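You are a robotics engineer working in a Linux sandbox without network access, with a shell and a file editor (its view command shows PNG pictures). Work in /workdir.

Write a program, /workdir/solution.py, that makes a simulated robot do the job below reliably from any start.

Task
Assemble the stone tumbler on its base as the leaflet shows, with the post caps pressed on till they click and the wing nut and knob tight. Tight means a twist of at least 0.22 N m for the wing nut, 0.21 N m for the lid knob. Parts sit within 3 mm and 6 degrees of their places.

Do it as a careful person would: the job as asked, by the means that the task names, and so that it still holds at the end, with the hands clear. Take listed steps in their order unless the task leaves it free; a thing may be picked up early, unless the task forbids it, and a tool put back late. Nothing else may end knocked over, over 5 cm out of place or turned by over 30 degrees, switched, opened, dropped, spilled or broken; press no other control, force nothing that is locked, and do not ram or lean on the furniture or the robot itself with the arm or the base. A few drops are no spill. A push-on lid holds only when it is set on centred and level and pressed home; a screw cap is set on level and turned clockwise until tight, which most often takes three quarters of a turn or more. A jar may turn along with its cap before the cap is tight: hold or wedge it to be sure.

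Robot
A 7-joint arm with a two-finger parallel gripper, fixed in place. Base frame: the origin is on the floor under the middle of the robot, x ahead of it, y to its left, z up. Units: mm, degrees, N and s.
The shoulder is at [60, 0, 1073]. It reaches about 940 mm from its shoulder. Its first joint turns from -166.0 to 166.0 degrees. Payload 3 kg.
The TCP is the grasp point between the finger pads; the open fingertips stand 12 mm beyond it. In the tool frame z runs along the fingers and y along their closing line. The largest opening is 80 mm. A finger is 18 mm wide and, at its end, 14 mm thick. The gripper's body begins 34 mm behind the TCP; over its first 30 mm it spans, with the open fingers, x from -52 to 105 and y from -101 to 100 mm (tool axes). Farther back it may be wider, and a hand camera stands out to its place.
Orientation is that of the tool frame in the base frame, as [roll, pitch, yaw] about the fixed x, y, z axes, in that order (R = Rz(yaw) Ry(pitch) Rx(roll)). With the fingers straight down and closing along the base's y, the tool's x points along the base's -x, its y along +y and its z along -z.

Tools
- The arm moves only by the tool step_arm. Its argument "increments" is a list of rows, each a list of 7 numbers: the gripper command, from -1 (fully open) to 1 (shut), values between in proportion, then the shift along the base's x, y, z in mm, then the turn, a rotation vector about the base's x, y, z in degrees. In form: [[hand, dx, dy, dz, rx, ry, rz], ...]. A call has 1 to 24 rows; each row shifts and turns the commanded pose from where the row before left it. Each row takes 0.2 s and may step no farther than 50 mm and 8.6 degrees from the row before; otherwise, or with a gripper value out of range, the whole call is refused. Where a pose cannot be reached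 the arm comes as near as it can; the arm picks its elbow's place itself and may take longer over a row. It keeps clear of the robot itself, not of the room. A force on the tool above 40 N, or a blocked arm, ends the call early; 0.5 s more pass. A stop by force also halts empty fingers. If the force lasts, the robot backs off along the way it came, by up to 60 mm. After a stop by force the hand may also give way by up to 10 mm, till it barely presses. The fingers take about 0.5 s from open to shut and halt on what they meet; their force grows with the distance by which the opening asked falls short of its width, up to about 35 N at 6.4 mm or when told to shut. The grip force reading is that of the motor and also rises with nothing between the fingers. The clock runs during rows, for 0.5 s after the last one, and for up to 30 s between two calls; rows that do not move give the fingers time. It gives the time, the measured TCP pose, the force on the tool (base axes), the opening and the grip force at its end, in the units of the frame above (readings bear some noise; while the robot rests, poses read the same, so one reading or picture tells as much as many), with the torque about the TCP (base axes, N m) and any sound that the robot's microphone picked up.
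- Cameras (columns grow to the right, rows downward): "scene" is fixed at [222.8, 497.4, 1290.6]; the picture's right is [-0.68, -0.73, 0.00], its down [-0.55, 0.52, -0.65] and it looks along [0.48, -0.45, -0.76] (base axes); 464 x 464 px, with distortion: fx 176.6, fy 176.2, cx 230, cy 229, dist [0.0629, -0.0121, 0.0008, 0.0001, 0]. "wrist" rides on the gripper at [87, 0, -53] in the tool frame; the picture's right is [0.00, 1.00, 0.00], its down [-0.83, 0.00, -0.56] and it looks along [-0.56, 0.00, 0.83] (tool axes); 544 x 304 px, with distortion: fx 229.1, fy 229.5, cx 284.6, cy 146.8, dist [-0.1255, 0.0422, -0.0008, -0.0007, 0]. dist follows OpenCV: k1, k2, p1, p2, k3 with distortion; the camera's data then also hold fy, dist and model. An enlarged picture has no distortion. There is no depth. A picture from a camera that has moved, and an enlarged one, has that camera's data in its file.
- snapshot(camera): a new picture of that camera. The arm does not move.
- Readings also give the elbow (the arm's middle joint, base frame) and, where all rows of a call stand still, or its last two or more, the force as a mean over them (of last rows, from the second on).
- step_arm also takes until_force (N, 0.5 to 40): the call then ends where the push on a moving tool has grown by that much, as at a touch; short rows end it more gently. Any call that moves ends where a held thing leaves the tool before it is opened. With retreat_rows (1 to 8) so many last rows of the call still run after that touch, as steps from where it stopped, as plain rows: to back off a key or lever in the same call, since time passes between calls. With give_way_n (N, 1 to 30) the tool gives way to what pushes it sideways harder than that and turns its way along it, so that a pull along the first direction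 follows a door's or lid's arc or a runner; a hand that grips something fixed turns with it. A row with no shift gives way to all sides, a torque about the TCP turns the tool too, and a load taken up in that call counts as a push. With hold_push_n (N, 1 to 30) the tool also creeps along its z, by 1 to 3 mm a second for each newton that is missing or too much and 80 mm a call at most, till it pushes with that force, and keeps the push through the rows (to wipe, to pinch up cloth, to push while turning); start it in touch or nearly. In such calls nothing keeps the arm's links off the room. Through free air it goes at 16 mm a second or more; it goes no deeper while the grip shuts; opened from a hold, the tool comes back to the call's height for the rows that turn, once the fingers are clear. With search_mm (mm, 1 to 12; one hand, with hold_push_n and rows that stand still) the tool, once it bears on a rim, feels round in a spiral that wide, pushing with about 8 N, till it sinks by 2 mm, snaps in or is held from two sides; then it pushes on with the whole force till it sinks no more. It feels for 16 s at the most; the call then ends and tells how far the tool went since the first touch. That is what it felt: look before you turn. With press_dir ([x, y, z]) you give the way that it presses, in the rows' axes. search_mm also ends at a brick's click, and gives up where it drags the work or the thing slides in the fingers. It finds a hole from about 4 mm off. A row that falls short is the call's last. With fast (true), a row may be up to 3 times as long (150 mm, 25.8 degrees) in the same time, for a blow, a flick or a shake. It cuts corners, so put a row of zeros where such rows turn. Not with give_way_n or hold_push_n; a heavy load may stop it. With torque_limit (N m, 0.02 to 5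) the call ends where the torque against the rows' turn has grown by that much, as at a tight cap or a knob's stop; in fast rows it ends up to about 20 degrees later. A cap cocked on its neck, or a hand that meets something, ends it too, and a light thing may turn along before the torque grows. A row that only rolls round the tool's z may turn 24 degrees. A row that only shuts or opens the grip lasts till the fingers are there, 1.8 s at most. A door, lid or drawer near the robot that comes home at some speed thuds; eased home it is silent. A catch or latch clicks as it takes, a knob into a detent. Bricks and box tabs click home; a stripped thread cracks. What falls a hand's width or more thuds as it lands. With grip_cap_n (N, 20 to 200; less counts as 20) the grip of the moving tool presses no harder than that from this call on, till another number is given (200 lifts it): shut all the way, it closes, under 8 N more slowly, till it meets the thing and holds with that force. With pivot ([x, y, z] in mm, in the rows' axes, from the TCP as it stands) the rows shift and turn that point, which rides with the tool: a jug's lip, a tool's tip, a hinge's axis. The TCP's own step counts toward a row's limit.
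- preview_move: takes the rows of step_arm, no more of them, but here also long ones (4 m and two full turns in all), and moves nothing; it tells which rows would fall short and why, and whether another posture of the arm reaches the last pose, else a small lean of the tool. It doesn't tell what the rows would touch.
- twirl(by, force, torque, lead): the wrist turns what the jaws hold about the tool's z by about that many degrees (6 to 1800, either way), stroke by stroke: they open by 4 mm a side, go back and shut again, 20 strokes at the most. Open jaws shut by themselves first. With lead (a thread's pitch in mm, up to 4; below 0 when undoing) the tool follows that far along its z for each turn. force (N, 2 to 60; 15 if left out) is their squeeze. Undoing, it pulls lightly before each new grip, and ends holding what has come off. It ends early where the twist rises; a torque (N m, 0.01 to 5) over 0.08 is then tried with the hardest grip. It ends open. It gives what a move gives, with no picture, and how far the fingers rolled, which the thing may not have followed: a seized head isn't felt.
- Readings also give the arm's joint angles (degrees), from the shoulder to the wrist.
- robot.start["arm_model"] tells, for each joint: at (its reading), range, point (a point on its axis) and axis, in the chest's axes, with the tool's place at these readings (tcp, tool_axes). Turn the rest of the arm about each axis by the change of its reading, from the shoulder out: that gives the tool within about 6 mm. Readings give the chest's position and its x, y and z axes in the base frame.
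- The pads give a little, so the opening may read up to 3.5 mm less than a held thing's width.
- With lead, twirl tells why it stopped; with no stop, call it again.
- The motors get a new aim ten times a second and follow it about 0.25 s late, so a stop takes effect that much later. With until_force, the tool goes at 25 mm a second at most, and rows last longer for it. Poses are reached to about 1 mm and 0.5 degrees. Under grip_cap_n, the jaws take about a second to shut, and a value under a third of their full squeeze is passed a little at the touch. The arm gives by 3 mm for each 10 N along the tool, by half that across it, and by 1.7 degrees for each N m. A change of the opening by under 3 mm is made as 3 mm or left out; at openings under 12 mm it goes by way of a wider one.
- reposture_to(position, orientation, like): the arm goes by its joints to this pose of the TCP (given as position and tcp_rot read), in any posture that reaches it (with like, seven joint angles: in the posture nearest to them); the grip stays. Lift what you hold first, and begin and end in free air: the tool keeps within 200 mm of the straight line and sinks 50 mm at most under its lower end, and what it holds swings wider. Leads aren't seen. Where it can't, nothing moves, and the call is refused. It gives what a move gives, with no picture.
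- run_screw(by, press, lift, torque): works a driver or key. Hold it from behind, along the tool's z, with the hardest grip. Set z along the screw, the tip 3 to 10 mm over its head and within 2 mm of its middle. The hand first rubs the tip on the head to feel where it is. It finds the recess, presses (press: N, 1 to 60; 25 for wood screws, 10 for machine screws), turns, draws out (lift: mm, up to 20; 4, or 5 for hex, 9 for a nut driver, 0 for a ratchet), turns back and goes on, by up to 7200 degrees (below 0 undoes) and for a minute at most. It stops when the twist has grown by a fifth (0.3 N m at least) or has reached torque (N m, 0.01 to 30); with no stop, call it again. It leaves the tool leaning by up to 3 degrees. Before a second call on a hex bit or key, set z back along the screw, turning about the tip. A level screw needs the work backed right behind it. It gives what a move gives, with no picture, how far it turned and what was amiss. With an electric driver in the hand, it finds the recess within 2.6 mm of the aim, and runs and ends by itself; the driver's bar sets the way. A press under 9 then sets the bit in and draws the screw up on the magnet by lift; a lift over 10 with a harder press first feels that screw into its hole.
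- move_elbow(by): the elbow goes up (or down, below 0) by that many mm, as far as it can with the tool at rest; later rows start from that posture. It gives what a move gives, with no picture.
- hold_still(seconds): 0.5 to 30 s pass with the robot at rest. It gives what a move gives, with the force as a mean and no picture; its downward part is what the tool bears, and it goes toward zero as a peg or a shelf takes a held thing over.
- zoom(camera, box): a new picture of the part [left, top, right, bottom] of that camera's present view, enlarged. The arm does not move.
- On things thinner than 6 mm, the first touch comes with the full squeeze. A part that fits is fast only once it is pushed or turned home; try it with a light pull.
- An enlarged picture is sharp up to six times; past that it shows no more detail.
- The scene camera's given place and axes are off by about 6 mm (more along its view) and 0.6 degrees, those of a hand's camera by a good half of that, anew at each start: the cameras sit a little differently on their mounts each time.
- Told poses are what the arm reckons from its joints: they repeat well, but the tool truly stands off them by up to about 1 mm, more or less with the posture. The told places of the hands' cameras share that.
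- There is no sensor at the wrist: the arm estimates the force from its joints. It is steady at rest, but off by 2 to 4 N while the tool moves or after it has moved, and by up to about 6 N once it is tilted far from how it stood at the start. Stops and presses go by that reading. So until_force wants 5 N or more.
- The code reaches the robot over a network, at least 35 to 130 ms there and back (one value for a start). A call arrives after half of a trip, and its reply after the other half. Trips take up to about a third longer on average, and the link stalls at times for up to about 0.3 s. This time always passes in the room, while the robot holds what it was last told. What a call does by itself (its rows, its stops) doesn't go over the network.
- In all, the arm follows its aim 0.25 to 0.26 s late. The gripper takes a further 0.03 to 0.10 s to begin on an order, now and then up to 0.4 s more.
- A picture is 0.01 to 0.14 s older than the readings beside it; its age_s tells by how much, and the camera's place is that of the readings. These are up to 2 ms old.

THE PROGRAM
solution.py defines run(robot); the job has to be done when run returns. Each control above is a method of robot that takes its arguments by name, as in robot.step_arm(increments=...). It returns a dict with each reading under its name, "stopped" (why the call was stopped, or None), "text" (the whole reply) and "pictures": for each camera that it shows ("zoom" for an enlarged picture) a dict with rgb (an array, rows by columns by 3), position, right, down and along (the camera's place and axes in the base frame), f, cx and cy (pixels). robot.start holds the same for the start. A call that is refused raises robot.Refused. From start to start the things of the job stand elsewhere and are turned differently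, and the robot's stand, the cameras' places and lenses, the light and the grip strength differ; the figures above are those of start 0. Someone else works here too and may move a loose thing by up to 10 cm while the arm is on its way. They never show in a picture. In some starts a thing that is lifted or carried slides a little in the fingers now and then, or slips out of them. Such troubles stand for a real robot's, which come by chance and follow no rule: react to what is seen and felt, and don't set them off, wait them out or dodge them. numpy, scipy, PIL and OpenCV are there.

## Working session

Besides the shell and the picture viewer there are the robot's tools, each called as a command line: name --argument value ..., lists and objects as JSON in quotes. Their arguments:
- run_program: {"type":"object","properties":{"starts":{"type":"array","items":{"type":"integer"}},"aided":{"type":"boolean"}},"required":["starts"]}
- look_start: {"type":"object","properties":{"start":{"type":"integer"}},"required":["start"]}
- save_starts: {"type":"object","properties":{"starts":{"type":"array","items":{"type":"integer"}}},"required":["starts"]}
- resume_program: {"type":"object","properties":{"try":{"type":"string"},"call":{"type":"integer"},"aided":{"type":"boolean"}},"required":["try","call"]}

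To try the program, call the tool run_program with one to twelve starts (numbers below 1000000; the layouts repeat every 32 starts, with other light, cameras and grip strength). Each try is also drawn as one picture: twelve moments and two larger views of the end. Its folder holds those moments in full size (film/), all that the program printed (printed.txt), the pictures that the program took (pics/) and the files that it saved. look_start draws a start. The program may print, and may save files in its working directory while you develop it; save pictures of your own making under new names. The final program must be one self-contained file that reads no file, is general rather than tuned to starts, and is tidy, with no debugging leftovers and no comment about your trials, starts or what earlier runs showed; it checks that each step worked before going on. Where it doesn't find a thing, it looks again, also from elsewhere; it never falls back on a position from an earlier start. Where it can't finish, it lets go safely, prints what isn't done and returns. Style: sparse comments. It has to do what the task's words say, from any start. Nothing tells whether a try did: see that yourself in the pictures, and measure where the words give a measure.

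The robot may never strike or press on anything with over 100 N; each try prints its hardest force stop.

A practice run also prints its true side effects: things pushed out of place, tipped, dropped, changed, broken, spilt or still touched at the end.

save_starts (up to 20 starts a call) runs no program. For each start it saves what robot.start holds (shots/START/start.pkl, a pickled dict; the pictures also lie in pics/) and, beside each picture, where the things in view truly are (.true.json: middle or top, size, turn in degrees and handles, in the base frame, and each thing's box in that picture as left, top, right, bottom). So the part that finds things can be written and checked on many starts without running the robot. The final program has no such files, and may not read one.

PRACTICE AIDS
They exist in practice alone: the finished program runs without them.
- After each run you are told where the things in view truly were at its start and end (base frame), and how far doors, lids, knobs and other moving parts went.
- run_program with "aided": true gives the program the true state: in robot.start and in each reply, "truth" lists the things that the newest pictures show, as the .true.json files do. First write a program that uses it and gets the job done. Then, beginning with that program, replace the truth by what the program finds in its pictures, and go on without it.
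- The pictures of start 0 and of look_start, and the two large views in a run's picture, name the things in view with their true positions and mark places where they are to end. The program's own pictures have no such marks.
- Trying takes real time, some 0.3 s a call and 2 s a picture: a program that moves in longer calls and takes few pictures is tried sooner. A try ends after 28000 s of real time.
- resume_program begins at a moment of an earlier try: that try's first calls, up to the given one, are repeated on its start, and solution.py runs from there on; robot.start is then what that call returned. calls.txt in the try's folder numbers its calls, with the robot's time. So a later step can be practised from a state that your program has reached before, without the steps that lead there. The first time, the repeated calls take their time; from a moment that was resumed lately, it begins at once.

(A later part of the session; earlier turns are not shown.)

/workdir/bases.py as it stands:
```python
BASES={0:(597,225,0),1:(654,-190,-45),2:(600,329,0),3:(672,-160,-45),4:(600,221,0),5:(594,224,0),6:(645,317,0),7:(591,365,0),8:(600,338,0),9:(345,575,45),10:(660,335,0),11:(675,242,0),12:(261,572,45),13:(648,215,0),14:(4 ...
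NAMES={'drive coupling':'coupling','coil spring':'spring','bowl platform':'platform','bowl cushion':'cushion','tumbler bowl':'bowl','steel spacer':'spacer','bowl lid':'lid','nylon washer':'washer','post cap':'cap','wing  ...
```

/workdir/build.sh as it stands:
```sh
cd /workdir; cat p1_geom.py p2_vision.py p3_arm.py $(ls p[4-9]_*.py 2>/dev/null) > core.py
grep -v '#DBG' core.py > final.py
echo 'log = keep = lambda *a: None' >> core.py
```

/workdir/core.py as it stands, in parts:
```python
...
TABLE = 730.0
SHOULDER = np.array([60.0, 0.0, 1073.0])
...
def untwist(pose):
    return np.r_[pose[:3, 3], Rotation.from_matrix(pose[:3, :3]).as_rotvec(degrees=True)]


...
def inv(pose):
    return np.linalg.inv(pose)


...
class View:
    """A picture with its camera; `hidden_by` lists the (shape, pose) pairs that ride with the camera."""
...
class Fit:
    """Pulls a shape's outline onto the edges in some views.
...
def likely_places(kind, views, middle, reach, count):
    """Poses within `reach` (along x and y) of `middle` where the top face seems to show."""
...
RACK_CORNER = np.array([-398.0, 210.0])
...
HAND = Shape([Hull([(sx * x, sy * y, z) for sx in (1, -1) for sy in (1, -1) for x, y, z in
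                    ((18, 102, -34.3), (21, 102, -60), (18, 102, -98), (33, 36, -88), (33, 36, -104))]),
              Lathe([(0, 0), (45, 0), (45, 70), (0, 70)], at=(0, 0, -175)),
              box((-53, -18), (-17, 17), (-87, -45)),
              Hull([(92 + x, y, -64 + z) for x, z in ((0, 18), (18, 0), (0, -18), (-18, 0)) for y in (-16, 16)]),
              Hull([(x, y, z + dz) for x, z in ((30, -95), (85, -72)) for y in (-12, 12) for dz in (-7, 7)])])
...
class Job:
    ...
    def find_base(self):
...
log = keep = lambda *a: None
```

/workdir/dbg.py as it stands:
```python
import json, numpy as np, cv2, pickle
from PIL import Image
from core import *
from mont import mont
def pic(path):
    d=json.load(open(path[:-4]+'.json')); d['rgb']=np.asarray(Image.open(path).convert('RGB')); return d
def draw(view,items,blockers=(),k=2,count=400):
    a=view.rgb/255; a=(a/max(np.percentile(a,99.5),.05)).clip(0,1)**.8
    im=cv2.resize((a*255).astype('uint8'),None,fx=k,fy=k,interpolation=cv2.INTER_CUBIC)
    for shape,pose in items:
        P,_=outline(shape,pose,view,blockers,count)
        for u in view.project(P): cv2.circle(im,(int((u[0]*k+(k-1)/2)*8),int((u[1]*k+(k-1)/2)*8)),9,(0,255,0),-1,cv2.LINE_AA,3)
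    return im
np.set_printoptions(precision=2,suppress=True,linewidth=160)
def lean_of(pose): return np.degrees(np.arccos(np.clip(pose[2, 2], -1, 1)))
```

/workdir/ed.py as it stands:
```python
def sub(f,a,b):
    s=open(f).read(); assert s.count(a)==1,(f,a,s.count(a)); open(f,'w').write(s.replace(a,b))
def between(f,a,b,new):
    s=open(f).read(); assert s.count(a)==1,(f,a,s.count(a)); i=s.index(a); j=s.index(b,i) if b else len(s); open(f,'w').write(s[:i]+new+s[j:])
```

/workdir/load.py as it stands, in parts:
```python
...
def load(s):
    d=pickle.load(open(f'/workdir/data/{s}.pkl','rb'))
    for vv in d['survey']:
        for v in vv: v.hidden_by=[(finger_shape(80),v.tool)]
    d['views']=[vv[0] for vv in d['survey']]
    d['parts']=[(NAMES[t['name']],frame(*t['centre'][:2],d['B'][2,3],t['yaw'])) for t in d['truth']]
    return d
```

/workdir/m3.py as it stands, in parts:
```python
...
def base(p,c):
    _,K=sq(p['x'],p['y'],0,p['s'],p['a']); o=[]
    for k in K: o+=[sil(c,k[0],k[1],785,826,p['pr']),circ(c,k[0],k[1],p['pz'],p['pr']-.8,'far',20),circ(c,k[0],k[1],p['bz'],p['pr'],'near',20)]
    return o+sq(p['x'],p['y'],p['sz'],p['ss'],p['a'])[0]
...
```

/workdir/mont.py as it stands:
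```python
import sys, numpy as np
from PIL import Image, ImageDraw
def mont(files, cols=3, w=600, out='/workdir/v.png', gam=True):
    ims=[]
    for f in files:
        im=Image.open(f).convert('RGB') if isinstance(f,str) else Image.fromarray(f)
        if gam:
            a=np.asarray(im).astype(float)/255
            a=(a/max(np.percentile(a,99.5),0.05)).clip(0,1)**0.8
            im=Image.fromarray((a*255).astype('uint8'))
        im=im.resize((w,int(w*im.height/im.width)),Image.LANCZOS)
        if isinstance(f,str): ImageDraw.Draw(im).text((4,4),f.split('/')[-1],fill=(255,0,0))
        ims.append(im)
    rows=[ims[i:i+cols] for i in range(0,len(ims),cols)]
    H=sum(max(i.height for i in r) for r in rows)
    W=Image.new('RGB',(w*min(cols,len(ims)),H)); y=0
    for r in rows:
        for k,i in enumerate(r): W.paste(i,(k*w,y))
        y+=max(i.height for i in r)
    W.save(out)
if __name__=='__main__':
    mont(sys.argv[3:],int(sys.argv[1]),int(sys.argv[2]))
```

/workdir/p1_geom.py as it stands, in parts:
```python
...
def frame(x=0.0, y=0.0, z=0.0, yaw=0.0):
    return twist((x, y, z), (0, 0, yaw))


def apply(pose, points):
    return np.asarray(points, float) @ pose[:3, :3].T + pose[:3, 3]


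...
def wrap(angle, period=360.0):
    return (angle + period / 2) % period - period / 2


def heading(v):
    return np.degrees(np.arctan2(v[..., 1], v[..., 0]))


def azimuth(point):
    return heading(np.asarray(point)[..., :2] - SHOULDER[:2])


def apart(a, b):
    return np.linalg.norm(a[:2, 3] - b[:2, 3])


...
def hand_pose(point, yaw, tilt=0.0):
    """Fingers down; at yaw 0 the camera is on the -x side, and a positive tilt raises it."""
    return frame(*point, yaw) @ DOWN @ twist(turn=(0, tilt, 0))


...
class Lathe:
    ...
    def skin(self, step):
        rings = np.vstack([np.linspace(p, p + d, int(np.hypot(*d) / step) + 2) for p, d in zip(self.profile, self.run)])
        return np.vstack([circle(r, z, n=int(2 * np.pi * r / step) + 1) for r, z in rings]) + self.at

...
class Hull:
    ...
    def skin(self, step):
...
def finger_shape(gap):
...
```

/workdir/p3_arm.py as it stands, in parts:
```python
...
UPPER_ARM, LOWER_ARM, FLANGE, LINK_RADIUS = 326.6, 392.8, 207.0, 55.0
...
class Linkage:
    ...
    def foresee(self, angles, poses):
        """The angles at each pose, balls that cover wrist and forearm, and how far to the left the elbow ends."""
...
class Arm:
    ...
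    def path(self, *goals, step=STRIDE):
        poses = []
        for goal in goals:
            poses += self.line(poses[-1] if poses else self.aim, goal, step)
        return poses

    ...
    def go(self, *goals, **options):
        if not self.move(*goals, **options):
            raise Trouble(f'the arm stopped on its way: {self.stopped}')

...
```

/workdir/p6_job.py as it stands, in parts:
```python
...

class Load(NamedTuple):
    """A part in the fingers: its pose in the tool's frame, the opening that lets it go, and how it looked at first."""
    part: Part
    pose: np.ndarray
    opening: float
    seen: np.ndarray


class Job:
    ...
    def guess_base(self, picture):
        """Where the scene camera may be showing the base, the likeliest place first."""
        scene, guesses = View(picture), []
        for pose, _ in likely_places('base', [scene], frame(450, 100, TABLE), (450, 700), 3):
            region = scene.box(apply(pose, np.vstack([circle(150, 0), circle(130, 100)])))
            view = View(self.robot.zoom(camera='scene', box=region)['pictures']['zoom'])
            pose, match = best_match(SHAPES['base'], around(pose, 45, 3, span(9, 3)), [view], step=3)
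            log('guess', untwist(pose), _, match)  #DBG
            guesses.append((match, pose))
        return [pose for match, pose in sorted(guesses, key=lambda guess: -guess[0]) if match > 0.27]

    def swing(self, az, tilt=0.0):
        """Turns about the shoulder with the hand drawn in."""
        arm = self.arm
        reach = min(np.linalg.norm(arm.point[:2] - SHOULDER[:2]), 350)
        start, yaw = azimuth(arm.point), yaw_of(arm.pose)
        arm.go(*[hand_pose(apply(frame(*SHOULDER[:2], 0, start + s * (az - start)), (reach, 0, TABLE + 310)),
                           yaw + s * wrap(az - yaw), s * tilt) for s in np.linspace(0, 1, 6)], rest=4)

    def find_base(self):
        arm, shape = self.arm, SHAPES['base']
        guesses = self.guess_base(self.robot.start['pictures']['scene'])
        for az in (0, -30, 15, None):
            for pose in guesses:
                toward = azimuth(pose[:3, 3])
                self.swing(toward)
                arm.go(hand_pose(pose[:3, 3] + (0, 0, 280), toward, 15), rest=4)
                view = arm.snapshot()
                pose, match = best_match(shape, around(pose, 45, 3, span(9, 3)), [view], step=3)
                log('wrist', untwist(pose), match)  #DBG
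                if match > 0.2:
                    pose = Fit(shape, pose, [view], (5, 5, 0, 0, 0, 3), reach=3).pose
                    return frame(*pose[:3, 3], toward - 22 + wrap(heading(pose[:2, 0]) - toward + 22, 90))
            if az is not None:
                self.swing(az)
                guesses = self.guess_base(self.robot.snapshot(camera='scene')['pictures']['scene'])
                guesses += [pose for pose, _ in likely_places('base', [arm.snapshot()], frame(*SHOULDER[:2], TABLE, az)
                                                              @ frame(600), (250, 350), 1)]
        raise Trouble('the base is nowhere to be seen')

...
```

save_starts --starts '[68,69,70,71,72,73,74,75,76,77,78,79,97,99,102,105,107,108,109,111]'

```text
shots/68: start.pkl, pics/000_scene.true.json, pics/000_wrist.true.json
shots/69: start.pkl, pics/000_scene.true.json, pics/000_wrist.true.json
shots/70: start.pkl, pics/000_scene.true.json, pics/000_wrist.true.json
shots/71: start.pkl, pics/000_scene.true.json, pics/000_wrist.true.json
shots/72: start.pkl, pics/000_scene.true.json, pics/000_wrist.true.json
shots/73: start.pkl, pics/000_scene.true.json, pics/000_wrist.true.json
shots/74: start.pkl, pics/000_scene.true.json, pics/000_wrist.true.json
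shots/75: start.pkl, pics/000_scene.true.json, pics/000_wrist.true.json
shots/76: start.pkl, pics/000_scene.true.json, pics/000_wrist.true.json
shots/77: start.pkl, pics/000_scene.true.json, pics/000_wrist.true.json
shots/78: start.pkl, pics/000_scene.true.json, pics/000_wrist.true.json
shots/79: start.pkl, pics/000_scene.true.json, pics/000_wrist.true.json
shots/97: start.pkl, pics/000_scene.true.json, pics/000_wrist.true.json
shots/99: start.pkl, pics/000_scene.true.json, pics/000_wrist.true.json
shots/102: start.pkl, pics/000_scene.true.json, pics/000_wrist.true.json
shots/105: start.pkl, pics/000_scene.true.json, pics/000_wrist.true.json
shots/107: start.pkl, pics/000_scene.true.json, pics/000_wrist.true.json
shots/108: start.pkl, pics/000_scene.true.json, pics/000_wrist.true.json
shots/109: start.pkl, pics/000_scene.true.json, pics/000_wrist.true.json
shots/111: start.pkl, pics/000_scene.true.json, pics/000_wrist.true.json
```

```bash
cd /workdir
cat > t33.py <<'E'
from dbg import *
import glob,os
from bases import BASES
TRUE={**BASES,3:(688,-158,-45),11:(675,242,0),13:(648,276,0),15:(698,125,0),14:(499,325,0)}
for s in sorted(int(os.path.basename(d)) for d in glob.glob('shots/*')):
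    d=pickle.load(open(f'shots/{s}/start.pkl','rb')); p=np.array(d['position']); b=TRUE[s%32]; B=frame(*b[:2],730,b[2])
    pl=likely_places('base',[View(d['pictures']['scene'])],frame(450,100,TABLE),(450,700),3)
    print(s,s%32,'r %.0f az %.0f z %.0f'%(np.linalg.norm(p[:2]-SHOULDER[:2]),azimuth(p),p[2]),'rel rack',(apply(inv(B),p)[:2]-RACK_CORNER).round(),'rot',d['tcp_rot'][2],'j3',d['joint angles'][2],'|',[(int(apart(q,B)),round(float(sc),2)) for q,sc in pl],'cam',np.round(d['pictures']['scene']['position']))
E
python3 t33.py
```

```text
0 0 r 365 az -20 z 1038 rel rack [ 204. -560.] rot -180.0 j3 -1.1 | [(4, 0.22), (81, 0.03), (84, 0.03)] cam [ 223.  497. 1291.]
1 1 r 427 az 32 z 1023 rel rack [-57. -81.] rot -180.0 j3 0.5 | [(2, 0.15), (83, 0.06), (84, 0.03)] cam [ 224. -497. 1449.]
2 2 r 432 az 28 z 1047 rel rack [ 238. -333.] rot -180.0 j3 1.5 | [(1, 0.25), (85, 0.06), (84, 0.05)] cam [ 221.  498. 1450.]
3 3 r 372 az 26 z 1032 rel rack [ -36. -191.] rot 180.0 j3 1.7 | [(16, 0.13), (69, 0.05), (484, 0.04)] cam [ 401. -646. 1450.]
4 4 r 337 az -17 z 1101 rel rack [ 181. -529.] rot -179.9 j3 -2.7 | [(1, 0.32), (84, 0.07), (82, 0.04)] cam [ 222.  497. 1450.]
5 5 r 394 az 5 z 1060 rel rack [ 257. -401.] rot -180.0 j3 0.6 | [(1, 0.11), (327, 0.11), (363, 0.07)] cam [ 402.  499. 1290.]
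6 6 r 400 az 84 z 1095 rel rack [-144. -130.] rot 180.0 j3 7.6 | [(2, 0.3), (84, 0.06), (89, 0.05)] cam [ 399.  647. 1450.]
7 7 r 350 az 24 z 1082 rel rack [ 186. -431.] rot 180.0 j3 0.3 | [(12, 0.21), (75, 0.07), (587, 0.05)] cam [ 221.  498. 1450.]
8 8 r 340 az 16 z 1104 rel rack [ 184. -451.] rot 180.0 j3 -1.3 | [(1, 0.28), (83, 0.05), (87, 0.05)] cam [ 401.  647. 1450.]
9 9 r 487 az 43 z 1057 rel rack [ 277. -434.] rot -179.9 j3 0.0 | [(2, 0.28), (82, 0.07), (86, 0.05)] cam [  53.  650. 1290.]
10 10 r 471 az 23 z 1076 rel rack [ 231. -359.] rot 179.9 j3 0.2 | [(1, 0.37), (84, 0.08), (621, 0.07)] cam [ 401.  498. 1450.]
11 11 r 341 az 10 z 1090 rel rack [ 120. -395.] rot 180.0 j3 -1.2 | [(1, 0.06), (83, 0.03), (85, 0.02)] cam [ 401. -646. 1451.]
12 12 r 471 az 69 z 1026 rel rack [ 282. -281.] rot -179.9 j3 0.9 | [(2, 0.41), (86, 0.07), (83, 0.05)] cam [ 398.  650. 1450.]
13 13 r 425 az -22 z 1065 rel rack [ 204. -644.] rot -180.0 j3 -16.4 | [(62, 0.04), (22, 0.02), (820, 0.02)] cam [ 223. -647. 1291.]
14 14 r 388 az 37 z 1114 rel rack [ 267. -299.] rot 180.0 j3 0.9 | [(4, 0.36), (84, 0.07), (88, 0.06)] cam [ 221.  498. 1450.]
15 15 r 456 az -15 z 1029 rel rack [ 200. -455.] rot -179.9 j3 -21.3 | [(12, 0.16), (550, 0.06), (79, 0.05)] cam [ 403.  498. 1450.]
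32 0 r 335 az -5 z 1084 rel rack [ 195. -466.] rot -179.9 j3 -3.5 | [(6, 0.33), (85, 0.06), (85, 0.06)] cam [ 401.  498. 1450.]
33 1 r 396 az 32 z 1089 rel rack [ -65. -111.] rot 180.0 j3 0.3 | [(3, 0.2), (86, 0.07), (80, 0.04)] cam [ 222. -497. 1450.]
34 2 r 440 az 44 z 1075 rel rack [ 174. -234.] rot 179.9 j3 1.3 | [(15, 0.39), (76, 0.07), (576, 0.06)] cam [ 400.  499. 1289.]
35 3 r 340 az -48 z 1024 rel rack [ 182. -563.] rot 180.0 j3 -2.9 | [(11, 0.06), (699, 0.03), (77, 0.02)] cam [  54.  498. 1291.]
36 4 r 425 az 33 z 1094 rel rack [ 214. -198.] rot 180.0 j3 0.3 | [(8, 0.07), (75, 0.05), (82, 0.02)] cam [ 223. -646. 1453.]
37 5 r 473 az 49 z 1051 rel rack [173. -77.] rot 179.9 j3 0.2 | [(53, 0.05), (798, 0.05), (32, 0.03)] cam [  52. -646. 1451.]
38 6 r 432 az 29 z 1067 rel rack [ 189. -315.] rot 180.0 j3 1.7 | [(16, 0.06), (79, 0.04), (86, 0.02)] cam [ 224. -646. 1453.]
39 7 r 522 az 68 z 1103 rel rack [ 60. -89.] rot 180.0 j3 1.3 | [(79, 0.04), (10, 0.03), (821, 0.02)] cam [ 400. -645. 1292.]
40 8 r 341 az 17 z 1056 rel rack [ 184. -449.] rot 179.8 j3 -12.6 | [(11, 0.26), (527, 0.06), (445, 0.05)] cam [ 222.  498. 1450.]
41 9 r 434 az 33 z 1029 rel rack [ 214. -506.] rot -179.9 j3 0.0 | [(19, 0.27), (71, 0.06), (94, 0.05)] cam [  51.  648. 1450.]
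42 10 r 449 az 25 z 1071 rel rack [ 204. -353.] rot 180.0 j3 0.7 | [(13, 0.31), (71, 0.06), (85, 0.06)] cam [ 400.  647. 1450.]
43 11 r 526 az 58 z 1075 rel rack [63. -7.] rot 179.9 j3 0.0 | [(12, 0.07), (87, 0.04), (85, 0.03)] cam [ 400. -646. 1451.]
44 12 r 528 az 61 z 1102 rel rack [ 358. -323.] rot -180.0 j3 1.8 | [(15, 0.41), (78, 0.09), (88, 0.07)] cam [  52.  502. 1450.]
45 13 r 354 az 21 z 1059 rel rack [ 140. -357.] rot -180.0 j3 -3.6 | [(7, 0.3), (91, 0.06), (76, 0.05)] cam [ 400.  498. 1290.]
46 14 r 482 az -2 z 1063 rel rack [ 440. -552.] rot 180.0 j3 -1.9 | [(10, 0.28), (449, 0.09), (94, 0.05)] cam [  54.  498. 1451.]
47 15 r 308 az 66 z 992 rel rack [-117.  -53.] rot 179.9 j3 40.6 | [(29, 0.26), (59, 0.05), (76, 0.05)] cam [ 399.  498. 1450.]
64 0 r 444 az 49 z 1110 rel rack [150. -98.] rot 179.9 j3 0.5 | [(39, 0.08), (632, 0.03), (45, 0.03)] cam [  54. -496. 1453.]
65 1 r 446 az -52 z 1079 rel rack [ 286. -547.] rot 179.9 j3 -48.3 | [(26, 0.14), (106, 0.04), (59, 0.03)] cam [ 401. -646. 1291.]
66 2 r 348 az -4 z 1080 rel rack [ 205. -565.] rot 180.0 j3 -0.9 | [(7, 0.29), (80, 0.06), (78, 0.06)] cam [ 400.  647. 1450.]
67 3 r 457 az -7 z 1014 rel rack [ 204. -264.] rot -179.9 j3 -10.2 | [(39, 0.14), (57, 0.05), (122, 0.03)] cam [ 224. -648. 1451.]
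68 4 r 489 az 30 z 1043 rel rack [ 282. -187.] rot 180.0 j3 4.1 | [(12, 0.1), (76, 0.05), (717, 0.03)] cam [  52. -497. 1450.]
69 5 r 403 az 9 z 1068 rel rack [ 261. -369.] rot -180.0 j3 0.6 | [(10, 0.3), (74, 0.05), (76, 0.05)] cam [ 400.  498. 1450.]
70 6 r 420 az -6 z 1054 rel rack [ 230. -572.] rot 179.9 j3 -1.4 | [(53, 0.04), (42, 0.03)] cam [  52. -496. 1292.]
71 7 r 453 az -0 z 1100 rel rack [ 320. -575.] rot -180.0 j3 -0.2 | [(11, 0.34), (598, 0.08), (96, 0.07)] cam [ 401.  498. 1450.]
72 8 r 344 az -7 z 1110 rel rack [ 200. -589.] rot 179.8 j3 -1.3 | [(11, 0.32), (92, 0.06), (71, 0.06)] cam [ 222.  497. 1450.]
73 9 r 490 az 75 z 1017 rel rack [ 216. -173.] rot -179.8 j3 1.3 | [(17, 0.47), (85, 0.07), (99, 0.07)] cam [ 400.  500. 1449.]
74 10 r 315 az 13 z 1078 rel rack [ 105. -474.] rot -180.0 j3 -20.4 | [(19, 0.3), (74, 0.06), (100, 0.06)] cam [ 401.  647. 1450.]
75 11 r 352 az -29 z 1029 rel rack [  90. -622.] rot -180.0 j3 -3.5 | [(31, 0.13), (62, 0.07), (67, 0.02)] cam [ 402. -498. 1450.]
76 12 r 514 az 45 z 1118 rel rack [ 365. -470.] rot 179.9 j3 1.5 | [(17, 0.34), (77, 0.06), (99, 0.06)] cam [ 221.  500. 1449.]
77 13 r 381 az 74 z 1054 rel rack [ -83. -120.] rot -180.0 j3 0.0 | [(25, 0.1), (59, 0.07), (656, 0.04)] cam [ 399. -496. 1451.]
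78 14 r 463 az -4 z 1035 rel rack [ 421. -565.] rot 179.9 j3 -1.8 | [(12, 0.28), (95, 0.06), (84, 0.05)] cam [ 400.  647. 1450.]
79 15 r 371 az 1 z 1022 rel rack [ 131. -327.] rot -180.0 j3 0.3 | [(5, 0.18), (89, 0.05), (83, 0.04)] cam [ 402.  497. 1290.]
97 1 r 345 az -15 z 1121 rel rack [ 142. -323.] rot 180.0 j3 -1.6 | [(8, 0.28), (81, 0.06), (90, 0.04)] cam [ 401. -497. 1450.]
99 3 r 358 az -19 z 1098 rel rack [ 163. -385.] rot -179.9 j3 -1.0 | [(18, 0.13), (73, 0.06), (98, 0.03)] cam [ 400. -646. 1450.]
102 6 r 428 az 31 z 1056 rel rack [ 179. -304.] rot -180.0 j3 0.0 | [(39, 0.07), (47, 0.04), (706, 0.02)] cam [ 221. -644. 1453.]
105 9 r 354 az 20 z 1119 rel rack [ 110. -565.] rot -180.0 j3 1.5 | [(12, 0.19), (95, 0.04), (79, 0.04)] cam [  52.  649. 1290.]
107 11 r 506 az 44 z 1036 rel rack [ 148. -102.] rot 180.0 j3 0.6 | [(24, 0.05), (92, 0.03), (68, 0.03)] cam [  52. -645. 1453.]
108 12 r 524 az 63 z 1053 rel rack [ 350. -311.] rot 179.8 j3 0.0 | [(11, 0.29), (101, 0.05), (75, 0.05)] cam [  52.  649. 1290.]
109 13 r 446 az 48 z 1103 rel rack [ 106. -152.] rot 180.0 j3 0.5 | [(31, 0.05), (533, 0.04), (827, 0.03)] cam [  54. -646. 1452.]
111 15 r 386 az 41 z 1106 rel rack [ 53. -84.] rot 180.0 j3 -5.6 | [(4, 0.21), (83, 0.05), (80, 0.05)] cam [ 401.  496. 1290.]
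```

```bash
cd /workdir; python3 - <<'E'
from ed import *
g='p6_job.py'
sub(g,"""            guesses.append((match, pose))
""","""            guesses.append((match, facing(pose)))
""")
sub(g,"""                    pose = Fit(shape, pose, [view], (5, 5, 0, 0, 0, 3), reach=3).pose
                    return frame(*pose[:3, 3], toward - 22 + wrap(heading(pose[:2, 0]) - toward + 22, 90))
""","""                    return facing(Fit(shape, pose, [view], (5, 5, 0, 0, 0, 3), reach=3).pose)
""")
sub(g,"""class Load(NamedTuple):""",'''def facing(base):
    """The base's pose, turned by quarters such that its x points across the table, away from the robot."""
    usual = azimuth(base[:3, 3]) - 22
    return frame(*base[:3, 3], usual + wrap(heading(base[:2, 0]) - usual, 90))


class Load(NamedTuple):''')
sub(g,'''    def swing(self, az, tilt=0.0):
        """Turns about the shoulder with the hand drawn in."""
''','''    def leave_rack(self, table_yaw):
        """The rack stands to the left, short of the table; a shift ahead and to the right clears it from either side."""
        arm = self.arm
        poses = [frame(*apply(frame(yaw=table_yaw - 45), (way, 0, 0))) @ arm.pose for way in range(20, 141, 20)]
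        poses = [pose for pose in poses if 290 < np.linalg.norm(pose[:2, 3] - SHOULDER[:2]) < 600]
        if poses and azimuth(arm.point) > table_yaw + 20:
            arm.go(poses[-1], step=25, rest=0)

    def swing(self, az):
        """Turns about the shoulder with the hand drawn in."""
''')
sub(g,"""        arm.go(*[hand_pose(apply(frame(*SHOULDER[:2], 0, start + s * (az - start)), (reach, 0, TABLE + 310)),
                           yaw + s * wrap(az - yaw), s * tilt) for s in np.linspace(0, 1, 6)], rest=4)
""","""        arm.go(*[hand_pose(apply(frame(*SHOULDER[:2], 0, start + s * (az - start)), (reach, 0, TABLE + 310)),
                           yaw + s * wrap(az - yaw)) for s in np.linspace(0, 1, 6)], rest=4)
""")
sub(g,"""        for az in (0, -30, 15, None):
""","""        self.leave_rack(heading(guesses[0][:2, 0]) if guesses else 0)
        for az in (0, -30, 15, 40, None):
""")
E
sh build.sh; cat > t34.py <<'E'
from dbg import *
import glob,os
from bases import BASES
TRUE={**BASES,3:(688,-158,-45),11:(675,242,0),13:(648,276,0),15:(698,125,0),14:(499,325,0)}
HP=np.vstack([HAND.skin(12),finger_shape(80).skin(8)])
def dist(P,B):
    o=(apply(inv(B),P)[:,:2]-RACK_CORNER)*(1,-1); return np.where((o>0).any(1),np.linalg.norm(np.maximum(o,0),axis=1),o.max(1)).min()
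class R:
    def __init__(s,st): s.start=st
def trial(d,B,mode):
    job=Job(R(d)); a=job.arm; P=[a.pose]
    def follow(poses,rest=1,**o): P.extend(poses); a.pose=a.aim=poses[-1]; return True
    a.follow=follow; az=azimuth(B[:3,3])
    if mode=='guess': job.leave_rack(heading(B[:2,0]))
    if mode=='blind': job.leave_rack(0); job.swing(0)
    job.swing(az); a.go(hand_pose(B[:3,3]+(0,0,280),az,15))
    ang=a.angles; out=[]
    for p in P:
        tr,balls,_=a.linkage.foresee(ang,[p]); ang=tr[-1]; out.append(min(dist(balls,B)-LINK_RADIUS,dist(apply(p,HP),B)))
    return round(out[0]),round(min(out)),round(np.abs(ang[2]))
for s in sorted(int(os.path.basename(d)) for d in glob.glob('shots/*')):
    d=pickle.load(open(f'shots/{s}/start.pkl','rb')); b=TRUE[s%32]; B=frame(*b[:2],730,b[2]); r=[trial(d,B,m) for m in ('old','guess','blind')]
    if min(x[1] for x in r)<60: print(s,s%32,r)
E
python3 t34.py
```

```text
1 1 [(-6, -6, 31), (-6, -6, 30), (-6, -6, 30)]
6 6 [(28, 28, 37), (28, 28, 40), (28, 28, 40)]
33 1 [(23, 23, 32), (23, 23, 33), (23, 23, 31)]
37 5 [(56, 56, 26), (56, 56, 24), (56, 56, 24)]
39 7 [(36, 32, 32), (36, 36, 31), (36, 36, 31)]
43 11 [(-14, -14, 32), (-14, -14, 30), (-14, -14, 30)]
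47 15 [(-49, -49, 9), (-49, -49, 8), (-49, -49, 8)]
77 13 [(18, 18, 42), (18, 18, 43), (18, 18, 44)]
107 11 [(58, 58, 21), (58, 58, 18), (58, 58, 19)]
111 15 [(28, 7, 32), (28, 28, 32), (28, 28, 32)]
```

```bash
cd /workdir; cat > exp.py <<'E'
import core, devrun
from core import *
from devrun import log
def main(robot):
    job=Job(robot); log('base',untwist(job.find_base()),job.arm.reply['t'],job.arm.angles)
def run(robot): devrun.run(robot,main)
E
echo ok
```

```text
ok
```

run_program --starts '[43,47,39,111,37,70,109,65]' --aided true

```text
start 43: the program ran to its end; ended at 13 s after 7 calls; force stops 0; side effects: none; picture: runs/056_start43/film.png
truly, at the start (base frame, mm): drive coupling middle [568.0, 192.0, 746.0], turned -17.0 degrees; coil spring middle [806.0, 347.0, 747.0], turned -18.0 degrees; coil spring middle [514.0, 172.0, 747.0], turned -77.0 degrees; coil spring middle [547.0, 5.0, 747.0], turned 42.0 degrees; coil spring middle [478.0, 8.0, 747.0], turned 34.0 degrees; bowl platform middle [776.0, -16.0, 794.0], turned 172.0 degrees; bowl cushion middle [611.0, 8.0, 735.0], turned -88.0 degrees; tumbler bowl middle [768.0, 483.0, 767.0], turned 68.0 degrees; steel spacer middle [656.0, 168.0, 735.0], turned -125.0 degrees; bowl lid middle [549.0, 524.0, 744.0], turned -84.0 degrees; nylon washer middle [754.0, 128.0, 735.0], turned 64.0 degrees; post cap middle [597.0, 118.0, 740.0], turned 103.0 degrees; post cap middle [641.0, 115.0, 740.0], turned 126.0 degrees; post cap middle [571.0, -51.0, 740.0], turned -30.0 degrees; wing nut middle [532.0, 265.0, 739.0], turned -70.0 degrees; lid knob middle [809.0, 99.0, 739.0], turned 7.0 degrees
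truly, at the end (base frame, mm): drive coupling middle [568.0, 192.0, 746.0], turned -17.0 degrees; coil spring middle [806.0, 347.0, 747.0], turned -18.0 degrees; coil spring middle [514.0, 172.0, 747.0], turned -77.0 degrees; coil spring middle [547.0, 5.0, 747.0], turned 42.0 degrees; coil spring middle [478.0, 8.0, 747.0], turned 34.0 degrees; bowl platform middle [776.0, -16.0, 794.0], turned 172.0 degrees; bowl cushion middle [611.0, 8.0, 735.0], turned -88.0 degrees; tumbler bowl middle [768.0, 483.0, 767.0], turned 68.0 degrees; steel spacer middle [656.0, 168.0, 735.0], turned -125.0 degrees; bowl lid middle [549.0, 524.0, 744.0], turned -84.0 degrees; nylon washer middle [754.0, 128.0, 735.0], turned 64.0 degrees; post cap middle [597.0, 118.0, 740.0], turned 103.0 degrees; post cap middle [641.0, 115.0, 740.0], turned 126.0 degrees; post cap middle [571.0, -51.0, 740.0], turned -30.0 degrees; post cap middle [798.0, 165.0, 740.0], turned -88.0 degrees; wing nut middle [532.0, 265.0, 739.0], turned -70.0 degrees

start 47: the program ran to its end; ended at 13 s after 7 calls; force stops 0; side effects: none; picture: runs/056_start47/film.png
truly, at the start (base frame, mm): drive coupling middle [562.0, 130.0, 746.0], turned -93.0 degrees; coil spring middle [824.0, 138.0, 747.0], turned 52.0 degrees; coil spring middle [567.0, 33.0, 747.0], turned -64.0 degrees; coil spring middle [794.0, 192.0, 747.0], turned 158.0 degrees; coil spring middle [572.0, -51.0, 747.0], turned -15.0 degrees; bowl platform middle [761.0, -60.0, 794.0], turned 127.0 degrees; bowl cushion middle [491.0, 97.0, 735.0], turned 68.0 degrees; tumbler bowl middle [776.0, 326.0, 767.0], turned -174.0 degrees; steel spacer middle [623.0, -85.0, 735.0], turned 166.0 degrees; bowl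 lid middle [540.0, 354.0, 744.0], turned 51.0 degrees; nylon washer middle [623.0, 2.0, 735.0], turned 160.0 degrees; post cap middle [670.0, 334.0, 740.0], turned -5.0 degrees; post cap middle [506.0, 157.0, 740.0], turned 176.0 degrees; post cap middle [479.0, -143.0, 740.0], turned -147.0 degrees; post cap middle [537.0, -4.0, 740.0], turned 93.0 degrees; wing nut middle [547.0, -175.0, 739.0], turned 77.0 degrees
truly, at the end (base frame, mm): drive coupling middle [562.0, 130.0, 746.0], turned -93.0 degrees; coil spring middle [824.0, 138.0, 747.0], turned 52.0 degrees; coil spring middle [567.0, 33.0, 747.0], turned -64.0 degrees; coil spring middle [794.0, 192.0, 747.0], turned 158.0 degrees; coil spring middle [572.0, -51.0, 747.0], turned -15.0 degrees; bowl platform middle [761.0, -60.0, 794.0], turned 127.0 degrees; bowl cushion middle [491.0, 97.0, 735.0], turned 68.0 degrees; tumbler bowl middle [776.0, 326.0, 767.0], turned -174.0 degrees; steel spacer middle [623.0, -85.0, 735.0], turned 166.0 degrees; bowl lid middle [540.0, 354.0, 744.0], turned 51.0 degrees; nylon washer middle [623.0, 2.0, 735.0], turned 160.0 degrees; post cap middle [670.0, 334.0, 740.0], turned -5.0 degrees; post cap middle [537.0, -4.0, 740.0], turned 93.0 degrees; wing nut middle [547.0, -175.0, 739.0], turned 77.0 degrees; lid knob middle [615.0, -189.0, 739.0], turned 29.0 degrees; leaflet middle [1023.0, 338.0, 863.0], turned -88.0 degrees

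start 39: the program ran to its end; ended at 97 s after 52 calls; force stops 0; side effects: none; picture: runs/056_start39/film.png
truly, at the start (base frame, mm): drive coupling middle [471.0, 246.0, 746.0], turned 28.0 degrees; coil spring middle [438.0, 397.0, 747.0], turned 167.0 degrees; coil spring middle [720.0, 455.0, 747.0], turned -171.0 degrees; coil spring middle [749.0, 307.0, 747.0], turned -162.0 degrees; coil spring middle [498.0, 439.0, 747.0], turned -92.0 degrees; bowl platform middle [643.0, 132.0, 794.0], turned -87.0 degrees; bowl cushion middle [499.0, 67.0, 735.0], turned 162.0 degrees; tumbler bowl middle [646.0, 621.0, 767.0], turned -100.0 degrees; steel spacer middle [482.0, 133.0, 735.0], turned -2.0 degrees; bowl lid middle [424.0, 595.0, 744.0], turned -149.0 degrees; nylon washer middle [486.0, 187.0, 735.0], turned 28.0 degrees; post cap middle [721.0, 498.0, 740.0], turned 70.0 degrees; post cap middle [427.0, 129.0, 740.0], turned -106.0 degrees; post cap middle [727.0, 374.0, 740.0], turned -5.0 degrees; post cap middle [695.0, 244.0, 740.0], turned -174.0 degrees; wing nut middle [359.0, 343.0, 739.0], turned -61.0 degrees
truly, at the end (base frame, mm): drive coupling middle [471.0, 246.0, 746.0], turned 28.0 degrees; coil spring middle [438.0, 397.0, 747.0], turned 167.0 degrees; coil spring middle [720.0, 455.0, 747.0], turned -171.0 degrees; coil spring middle [749.0, 307.0, 747.0], turned -162.0 degrees; coil spring middle [498.0, 439.0, 747.0], turned -92.0 degrees; bowl platform middle [643.0, 132.0, 794.0], turned -87.0 degrees; bowl cushion middle [499.0, 67.0, 735.0], turned 162.0 degrees; tumbler bowl middle [646.0, 621.0, 767.0], turned -100.0 degrees; steel spacer middle [482.0, 133.0, 735.0], turned -2.0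 degrees; bowl lid middle [424.0, 595.0, 744.0], turned -149.0 degrees; nylon washer middle [486.0, 187.0, 735.0], turned 28.0 degrees; post cap middle [721.0, 498.0, 740.0], turned 70.0 degrees; post cap middle [427.0, 129.0, 740.0], turned -106.0 degrees; post cap middle [727.0, 374.0, 740.0], turned -5.0 degrees; post cap middle [695.0, 244.0, 740.0], turned -174.0 degrees; wing nut middle [359.0, 343.0, 739.0], turned -61.0 degrees
Traceback (most recent call last):
  File "/workdir/devrun.py", line 31, in run
    try: (main or core.run)(Spy(robot))
         ~~~~~~~~~~~~~~~~~~^^^^^^^^^^^^
  File "/workdir/exp.py", line 5, in main
    job=Job(robot); log('base',untwist(job.find_base()),job.arm.reply['t'],job.arm.angles)
                                       ~~~~~~~~~~~~~^^
  File "/workdir/core.py", line 1393, in find_base
    raise Trouble('the base is nowhere to be seen')
core.Trouble: the base is nowhere to be seen

start 111: the program ran to its end; ended at 12 s after 7 calls; force stops 0; side effects: none; picture: runs/056_start111/film.png
truly, at the start (base frame, mm): drive coupling middle [562.0, 130.0, 746.0], turned -93.0 degrees; coil spring middle [824.0, 138.0, 747.0], turned 52.0 degrees; coil spring middle [567.0, 33.0, 747.0], turned -65.0 degrees; coil spring middle [794.0, 191.0, 747.0], turned 158.0 degrees; coil spring middle [572.0, -51.0, 747.0], turned -15.0 degrees; bowl platform middle [761.0, -60.0, 794.0], turned 127.0 degrees; bowl cushion middle [491.0, 97.0, 735.0], turned 68.0 degrees; tumbler bowl middle [776.0, 325.0, 767.0], turned -174.0 degrees; steel spacer middle [623.0, -85.0, 735.0], turned 166.0 degrees; bowl lid middle [540.0, 354.0, 744.0], turned 51.0 degrees; nylon washer middle [623.0, 2.0, 735.0], turned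 160.0 degrees; post cap middle [670.0, 334.0, 740.0], turned -5.0 degrees; post cap middle [506.0, 157.0, 740.0], turned 176.0 degrees; post cap middle [479.0, -143.0, 740.0], turned -147.0 degrees; post cap middle [537.0, -4.0, 740.0], turned 93.0 degrees; wing nut middle [547.0, -175.0, 739.0], turned 77.0 degrees
truly, at the end (base frame, mm): drive coupling middle [562.0, 130.0, 746.0], turned -93.0 degrees; coil spring middle [824.0, 138.0, 747.0], turned 52.0 degrees; coil spring middle [567.0, 33.0, 747.0], turned -65.0 degrees; coil spring middle [794.0, 191.0, 747.0], turned 158.0 degrees; coil spring middle [572.0, -51.0, 747.0], turned -15.0 degrees; bowl platform middle [761.0, -60.0, 794.0], turned 127.0 degrees; bowl cushion middle [491.0, 97.0, 735.0], turned 68.0 degrees; tumbler bowl middle [776.0, 325.0, 767.0], turned -174.0 degrees; steel spacer middle [623.0, -85.0, 735.0], turned 166.0 degrees; bowl lid middle [540.0, 354.0, 744.0], turned 51.0 degrees; nylon washer middle [623.0, 2.0, 735.0], turned 160.0 degrees; post cap middle [670.0, 334.0, 740.0], turned -5.0 degrees; post cap middle [506.0, 157.0, 740.0], turned 176.0 degrees; post cap middle [537.0, -4.0, 740.0], turned 93.0 degrees; wing nut middle [547.0, -175.0, 739.0], turned 77.0 degrees; lid knob middle [615.0, -189.0, 739.0], turned 29.0 degrees

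start 37: the program ran to its end; ended at 12 s after 7 calls; force stops 0; side effects: none; picture: runs/056_start37/film.png
truly, at the start (base frame, mm): drive coupling middle [775.0, 210.0, 746.0], turned 96.0 degrees; coil spring middle [501.0, 362.0, 747.0], turned -132.0 degrees; coil spring middle [741.0, 254.0, 747.0], turned -86.0 degrees; coil spring middle [684.0, 109.0, 747.0], turned -136.0 degrees; coil spring middle [727.0, 196.0, 747.0], turned -52.0 degrees; bowl platform middle [645.0, -65.0, 794.0], turned 176.0 degrees; bowl cushion middle [513.0, -31.0, 735.0], turned 5.0 degrees; tumbler bowl middle [693.0, 411.0, 767.0], turned 65.0 degrees; steel spacer middle [499.0, 84.0, 735.0], turned -111.0 degrees; bowl lid middle [452.0, 556.0, 744.0], turned -98.0 degrees; nylon washer middle [415.0, 318.0, 735.0], turned -85.0 degrees; post cap middle [558.0, 350.0, 740.0], turned 46.0 degrees; post cap middle [410.0, 197.0, 740.0], turned 161.0 degrees; post cap middle [458.0, 229.0, 740.0], turned -144.0 degrees; post cap middle [398.0, 19.0, 740.0], turned -121.0 degrees; wing nut middle [437.0, -52.0, 739.0], turned -147.0 degrees
truly, at the end (base frame, mm): drive coupling middle [775.0, 210.0, 746.0], turned 96.0 degrees; coil spring middle [501.0, 362.0, 747.0], turned -132.0 degrees; coil spring middle [741.0, 254.0, 747.0], turned -86.0 degrees; coil spring middle [684.0, 109.0, 747.0], turned -136.0 degrees; coil spring middle [727.0, 196.0, 747.0], turned -52.0 degrees; bowl platform middle [645.0, -65.0, 794.0], turned 176.0 degrees; bowl cushion middle [513.0, -31.0, 735.0], turned 5.0 degrees; tumbler bowl middle [693.0, 411.0, 767.0], turned 65.0 degrees; steel spacer middle [499.0, 84.0, 735.0], turned -111.0 degrees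; bowl lid middle [452.0, 556.0, 744.0], turned -98.0 degrees; nylon washer middle [415.0, 318.0, 735.0], turned -85.0 degrees; post cap middle [558.0, 350.0, 740.0], turned 46.0 degrees; post cap middle [410.0, 197.0, 740.0], turned 161.0 degrees; post cap middle [458.0, 229.0, 740.0], turned -144.0 degrees; post cap middle [398.0, 19.0, 740.0], turned -121.0 degrees; wing nut middle [437.0, -52.0, 739.0], turned -147.0 degrees

start 70: the program ran to its end; ended at 10 s after 5 calls; force stops 0; side effects: none; picture: runs/056_start70/film.png
truly, at the start (base frame, mm): drive coupling middle [538.0, 363.0, 746.0], turned -7.0 degrees; coil spring middle [818.0, 342.0, 747.0], turned 180.0 degrees; coil spring middle [787.0, 285.0, 747.0], turned 41.0 degrees; coil spring middle [571.0, 434.0, 747.0], turned -128.0 degrees; coil spring middle [578.0, 199.0, 747.0], turned 9.0 degrees; bowl platform middle [746.0, 77.0, 794.0], turned 102.0 degrees; bowl cushion middle [534.0, 82.0, 735.0], turned -102.0 degrees; tumbler bowl middle [683.0, 585.0, 767.0], turned -90.0 degrees; steel spacer middle [628.0, 162.0, 735.0], turned -61.0 degrees; bowl lid middle [499.0, 657.0, 744.0], turned -12.0 degrees; nylon washer middle [526.0, 153.0, 735.0], turned 151.0 degrees; post cap middle [530.0, 467.0, 740.0], turned 8.0 degrees; post cap middle [524.0, 287.0, 740.0], turned -48.0 degrees; post cap middle [482.0, 19.0, 740.0], turned 66.0 degrees; post cap middle [606.0, 78.0, 740.0], turned -171.0 degrees; wing nut middle [444.0, 205.0, 739.0], turned -35.0 degrees
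truly, at the end (base frame, mm): drive coupling middle [538.0, 363.0, 746.0], turned -7.0 degrees; coil spring middle [818.0, 342.0, 747.0], turned 180.0 degrees; coil spring middle [787.0, 285.0, 747.0], turned 41.0 degrees; coil spring middle [571.0, 434.0, 747.0], turned -128.0 degrees; coil spring middle [578.0, 199.0, 747.0], turned 9.0 degrees; bowl platform middle [746.0, 77.0, 794.0], turned 102.0 degrees; bowl cushion middle [534.0, 82.0, 735.0], turned -102.0 degrees; tumbler bowl middle [683.0, 585.0, 767.0], turned -90.0 degrees; steel spacer middle [628.0, 162.0, 735.0], turned -61.0 degrees; bowl lid middle [499.0, 657.0, 744.0], turned -12.0 degrees; nylon washer middle [526.0, 153.0, 735.0], turned 151.0 degrees; post cap middle [530.0, 467.0, 740.0], turned 8.0 degrees; post cap middle [524.0, 287.0, 740.0], turned -48.0 degrees; post cap middle [482.0, 19.0, 740.0], turned 66.0 degrees; post cap middle [606.0, 78.0, 740.0], turned -171.0 degrees; wing nut middle [444.0, 205.0, 739.0], turned -35.0 degrees

start 109: the program ran to its end; ended at 13 s after 7 calls; force stops 0; side effects: none; picture: runs/056_start109/film.png
truly, at the start (base frame, mm): drive coupling middle [456.0, 270.0, 746.0], turned 99.0 degrees; coil spring middle [504.0, 306.0, 747.0], turned -168.0 degrees; coil spring middle [456.0, 334.0, 747.0], turned -7.0 degrees; coil spring middle [549.0, 399.0, 747.0], turned 73.0 degrees; coil spring middle [626.0, -17.0, 747.0], turned 89.0 degrees; bowl platform middle [745.0, 11.0, 794.0], turned -46.0 degrees; bowl cushion middle [594.0, 78.0, 735.0], turned 101.0 degrees; tumbler bowl middle [729.0, 512.0, 767.0], turned 87.0 degrees; steel spacer middle [568.0, -92.0, 735.0], turned 56.0 degrees; bowl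 lid middle [531.0, 579.0, 744.0], turned -33.0 degrees; nylon washer middle [495.0, -14.0, 735.0], turned 96.0 degrees; post cap middle [533.0, 228.0, 740.0], turned -122.0 degrees; post cap middle [451.0, -29.0, 740.0], turned 125.0 degrees; post cap middle [462.0, 102.0, 740.0], turned 110.0 degrees; post cap middle [511.0, 136.0, 740.0], turned -8.0 degrees; wing nut middle [547.0, 288.0, 739.0], turned -89.0 degrees
truly, at the end (base frame, mm): drive coupling middle [456.0, 270.0, 746.0], turned 99.0 degrees; coil spring middle [504.0, 306.0, 747.0], turned -168.0 degrees; coil spring middle [456.0, 334.0, 747.0], turned -7.0 degrees; coil spring middle [549.0, 399.0, 747.0], turned 73.0 degrees; coil spring middle [626.0, -17.0, 747.0], turned 89.0 degrees; bowl platform middle [745.0, 11.0, 794.0], turned -46.0 degrees; bowl cushion middle [594.0, 78.0, 735.0], turned 101.0 degrees; tumbler bowl middle [729.0, 512.0, 767.0], turned 87.0 degrees; steel spacer middle [568.0, -92.0, 735.0], turned 56.0 degrees; bowl lid middle [531.0, 579.0, 744.0], turned -33.0 degrees; nylon washer middle [495.0, -14.0, 735.0], turned 96.0 degrees; post cap middle [533.0, 228.0, 740.0], turned -122.0 degrees; post cap middle [451.0, -29.0, 740.0], turned 125.0 degrees; wing nut middle [547.0, 288.0, 739.0], turned -89.0 degrees; lid knob middle [507.0, 46.0, 739.0], turned 77.0 degrees; leaflet middle [972.0, 497.0, 863.0], turned -90.0 degrees

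start 65: the program ran to its end; ended at 10 s after 6 calls; force stops 0; side effects: none; picture: runs/056_start65/film.png
truly, at the start (base frame, mm): drive coupling middle [561.0, -58.0, 746.0], turned 56.0 degrees; coil spring middle [438.0, -261.0, 747.0], turned -131.0 degrees; coil spring middle [737.0, -41.0, 747.0], turned -151.0 degrees; coil spring middle [457.0, -125.0, 747.0], turned -142.0 degrees; coil spring middle [751.0, -301.0, 747.0], turned -147.0 degrees; bowl platform middle [543.0, -413.0, 794.0], turned 66.0 degrees; bowl cushion middle [359.0, -352.0, 735.0], turned 156.0 degrees; tumbler bowl middle [830.0, -176.0, 767.0], turned 46.0 degrees; steel spacer middle [298.0, -288.0, 735.0], turned -144.0 degrees; bowl lid middle [765.0, 97.0, 744.0], turned 36.0 degrees; nylon washer middle [508.0, -102.0, 735.0], turned 176.0 degrees; post cap middle [467.0, -295.0, 740.0], turned 174.0 degrees; post cap middle [434.0, -163.0, 740.0], turned -76.0 degrees; post cap middle [650.0, -317.0, 740.0], turned 55.0 degrees; post cap middle [598.0, -308.0, 740.0], turned 120.0 degrees; wing nut middle [314.0, -208.0, 739.0], turned 11.0 degrees
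truly, at the end (base frame, mm): drive coupling middle [561.0, -58.0, 746.0], turned 56.0 degrees; coil spring middle [438.0, -261.0, 747.0], turned -131.0 degrees; coil spring middle [737.0, -41.0, 747.0], turned -151.0 degrees; coil spring middle [457.0, -125.0, 747.0], turned -142.0 degrees; coil spring middle [751.0, -301.0, 747.0], turned -147.0 degrees; bowl platform middle [543.0, -413.0, 794.0], turned 66.0 degrees; bowl cushion middle [359.0, -352.0, 735.0], turned 156.0 degrees; tumbler bowl middle [830.0, -176.0, 767.0], turned 46.0 degrees; steel spacer middle [298.0, -288.0, 735.0], turned -144.0 degrees; bowl lid middle [765.0, 97.0, 744.0], turned 36.0 degrees; nylon washer middle [508.0, -102.0, 735.0], turned 176.0 degrees; post cap middle [467.0, -295.0, 740.0], turned 174.0 degrees; post cap middle [434.0, -163.0, 740.0], turned -76.0 degrees; post cap middle [650.0, -317.0, 740.0], turned 55.0 degrees; post cap middle [598.0, -308.0, 740.0], turned 120.0 degrees; wing nut middle [314.0, -208.0, 739.0], turned 11.0 degrees
```

```bash
cd /workdir; tail -n 30 runs/054*/log.txt | cut -c1-150 | grep -v '^real\|^$'
```

```text
tail: cannot open 'runs/054*/log.txt' for reading: No such file or directory
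```

```bash
cd /workdir; for d in runs/056*; do echo $d $(grep '^wrist' $d/log.txt | awk '{print $NF}' | head -12 | tr '\n' ' ') / $(grep '^guess' $d/log.txt | head -3| awk '{print $NF}' | tr '\n' ' ') $(grep '^base' $d/log.txt | cut -c1-60); done; head -12 runs/056_start39/log.txt; ls runs/056_start39/pics | grep png | head -12;  python3 mont.py 2 700 $(ls runs/056_start39/pics/*wrist*.png | sed -n 1,3p) $(ls runs/056_start39/pics/*zoom*.png | sed -n 1p)
```

```text
runs/056_start109 0.40 / 0.41 0.15 0.18 base [649.27 271.56 730. 0. 0. -0.04] 12.50 [ 39.
runs/056_start111 0.30 / 0.58 0.12 0.17 base [694.67 125.92 730. 0. 0. 0.15] 12.10 [ 33.
runs/056_start37 0.37 / 0.12 0.19 0.50 base [598.23 222.56 730. 0. 0. -0.04] 12.20 [ 43.
runs/056_start39 0.20 0.19 0.18 0.19 0.18 0.19 0.19 0.16 / 0.18 0.32 0.19
runs/056_start43 0.25 / 0.24 0.32 0.14 base [703.18 276.09 730. 0. 0. 1.02] 12.60 [ 37.
runs/056_start47 0.37 / 0.39 0.16 0.12 base [697.38 124.6 730. 0. 0. 0.1 ] 12.90 [ 5.9
runs/056_start65 0.36 / 0.48 0.12 0.14 base [ 653.59 -194.55 730. 0. 0. -45.4 ] 10.20
runs/056_start70 0.28 / 0.35 0.09 base [647.68 323.98 730. 0. 0. -0.07] 9.80 [22.6
guess [594. 262. 730.   0.   0.   3.] 0.04 0.18
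guess [587.55 353.41 730.     0.     0.    86.54] 0.03 0.32
guess [ 257.81 -372.64  730.      0.      0.     60.69] 0.02 0.19
wrist [600.62 370.65 730.     0.     0.    -0.46] 0.20
guess [594. 262. 730.   0.   0.   3.] 0.04 0.17
guess [587.55 353.41 730.     0.     0.    86.54] 0.03 0.33
guess [ 250.1  -365.92  730.      0.      0.     57.69] 0.02 0.18
wrist [600.62 370.65 730.     0.     0.    -0.46] 0.19
wrist [600. 369. 730.   0.   0.   0.] 0.18
guess [588. 259. 730.   0.   0.  -3.] 0.04 0.17
guess [588.2  353.34 730.     0.     0.    86.54] 0.03 0.33
guess [ 579.14 -248.07  730.      0.      0.     88.62] 0.02 0.09
000_scene.png
000_wrist.png
001_zoom.png
002_zoom.png
003_zoom.png
009_wrist.png
012_scene.png
013_zoom.png
014_zoom.png
015_zoom.png
016_wrist.png
020_wrist.png
```

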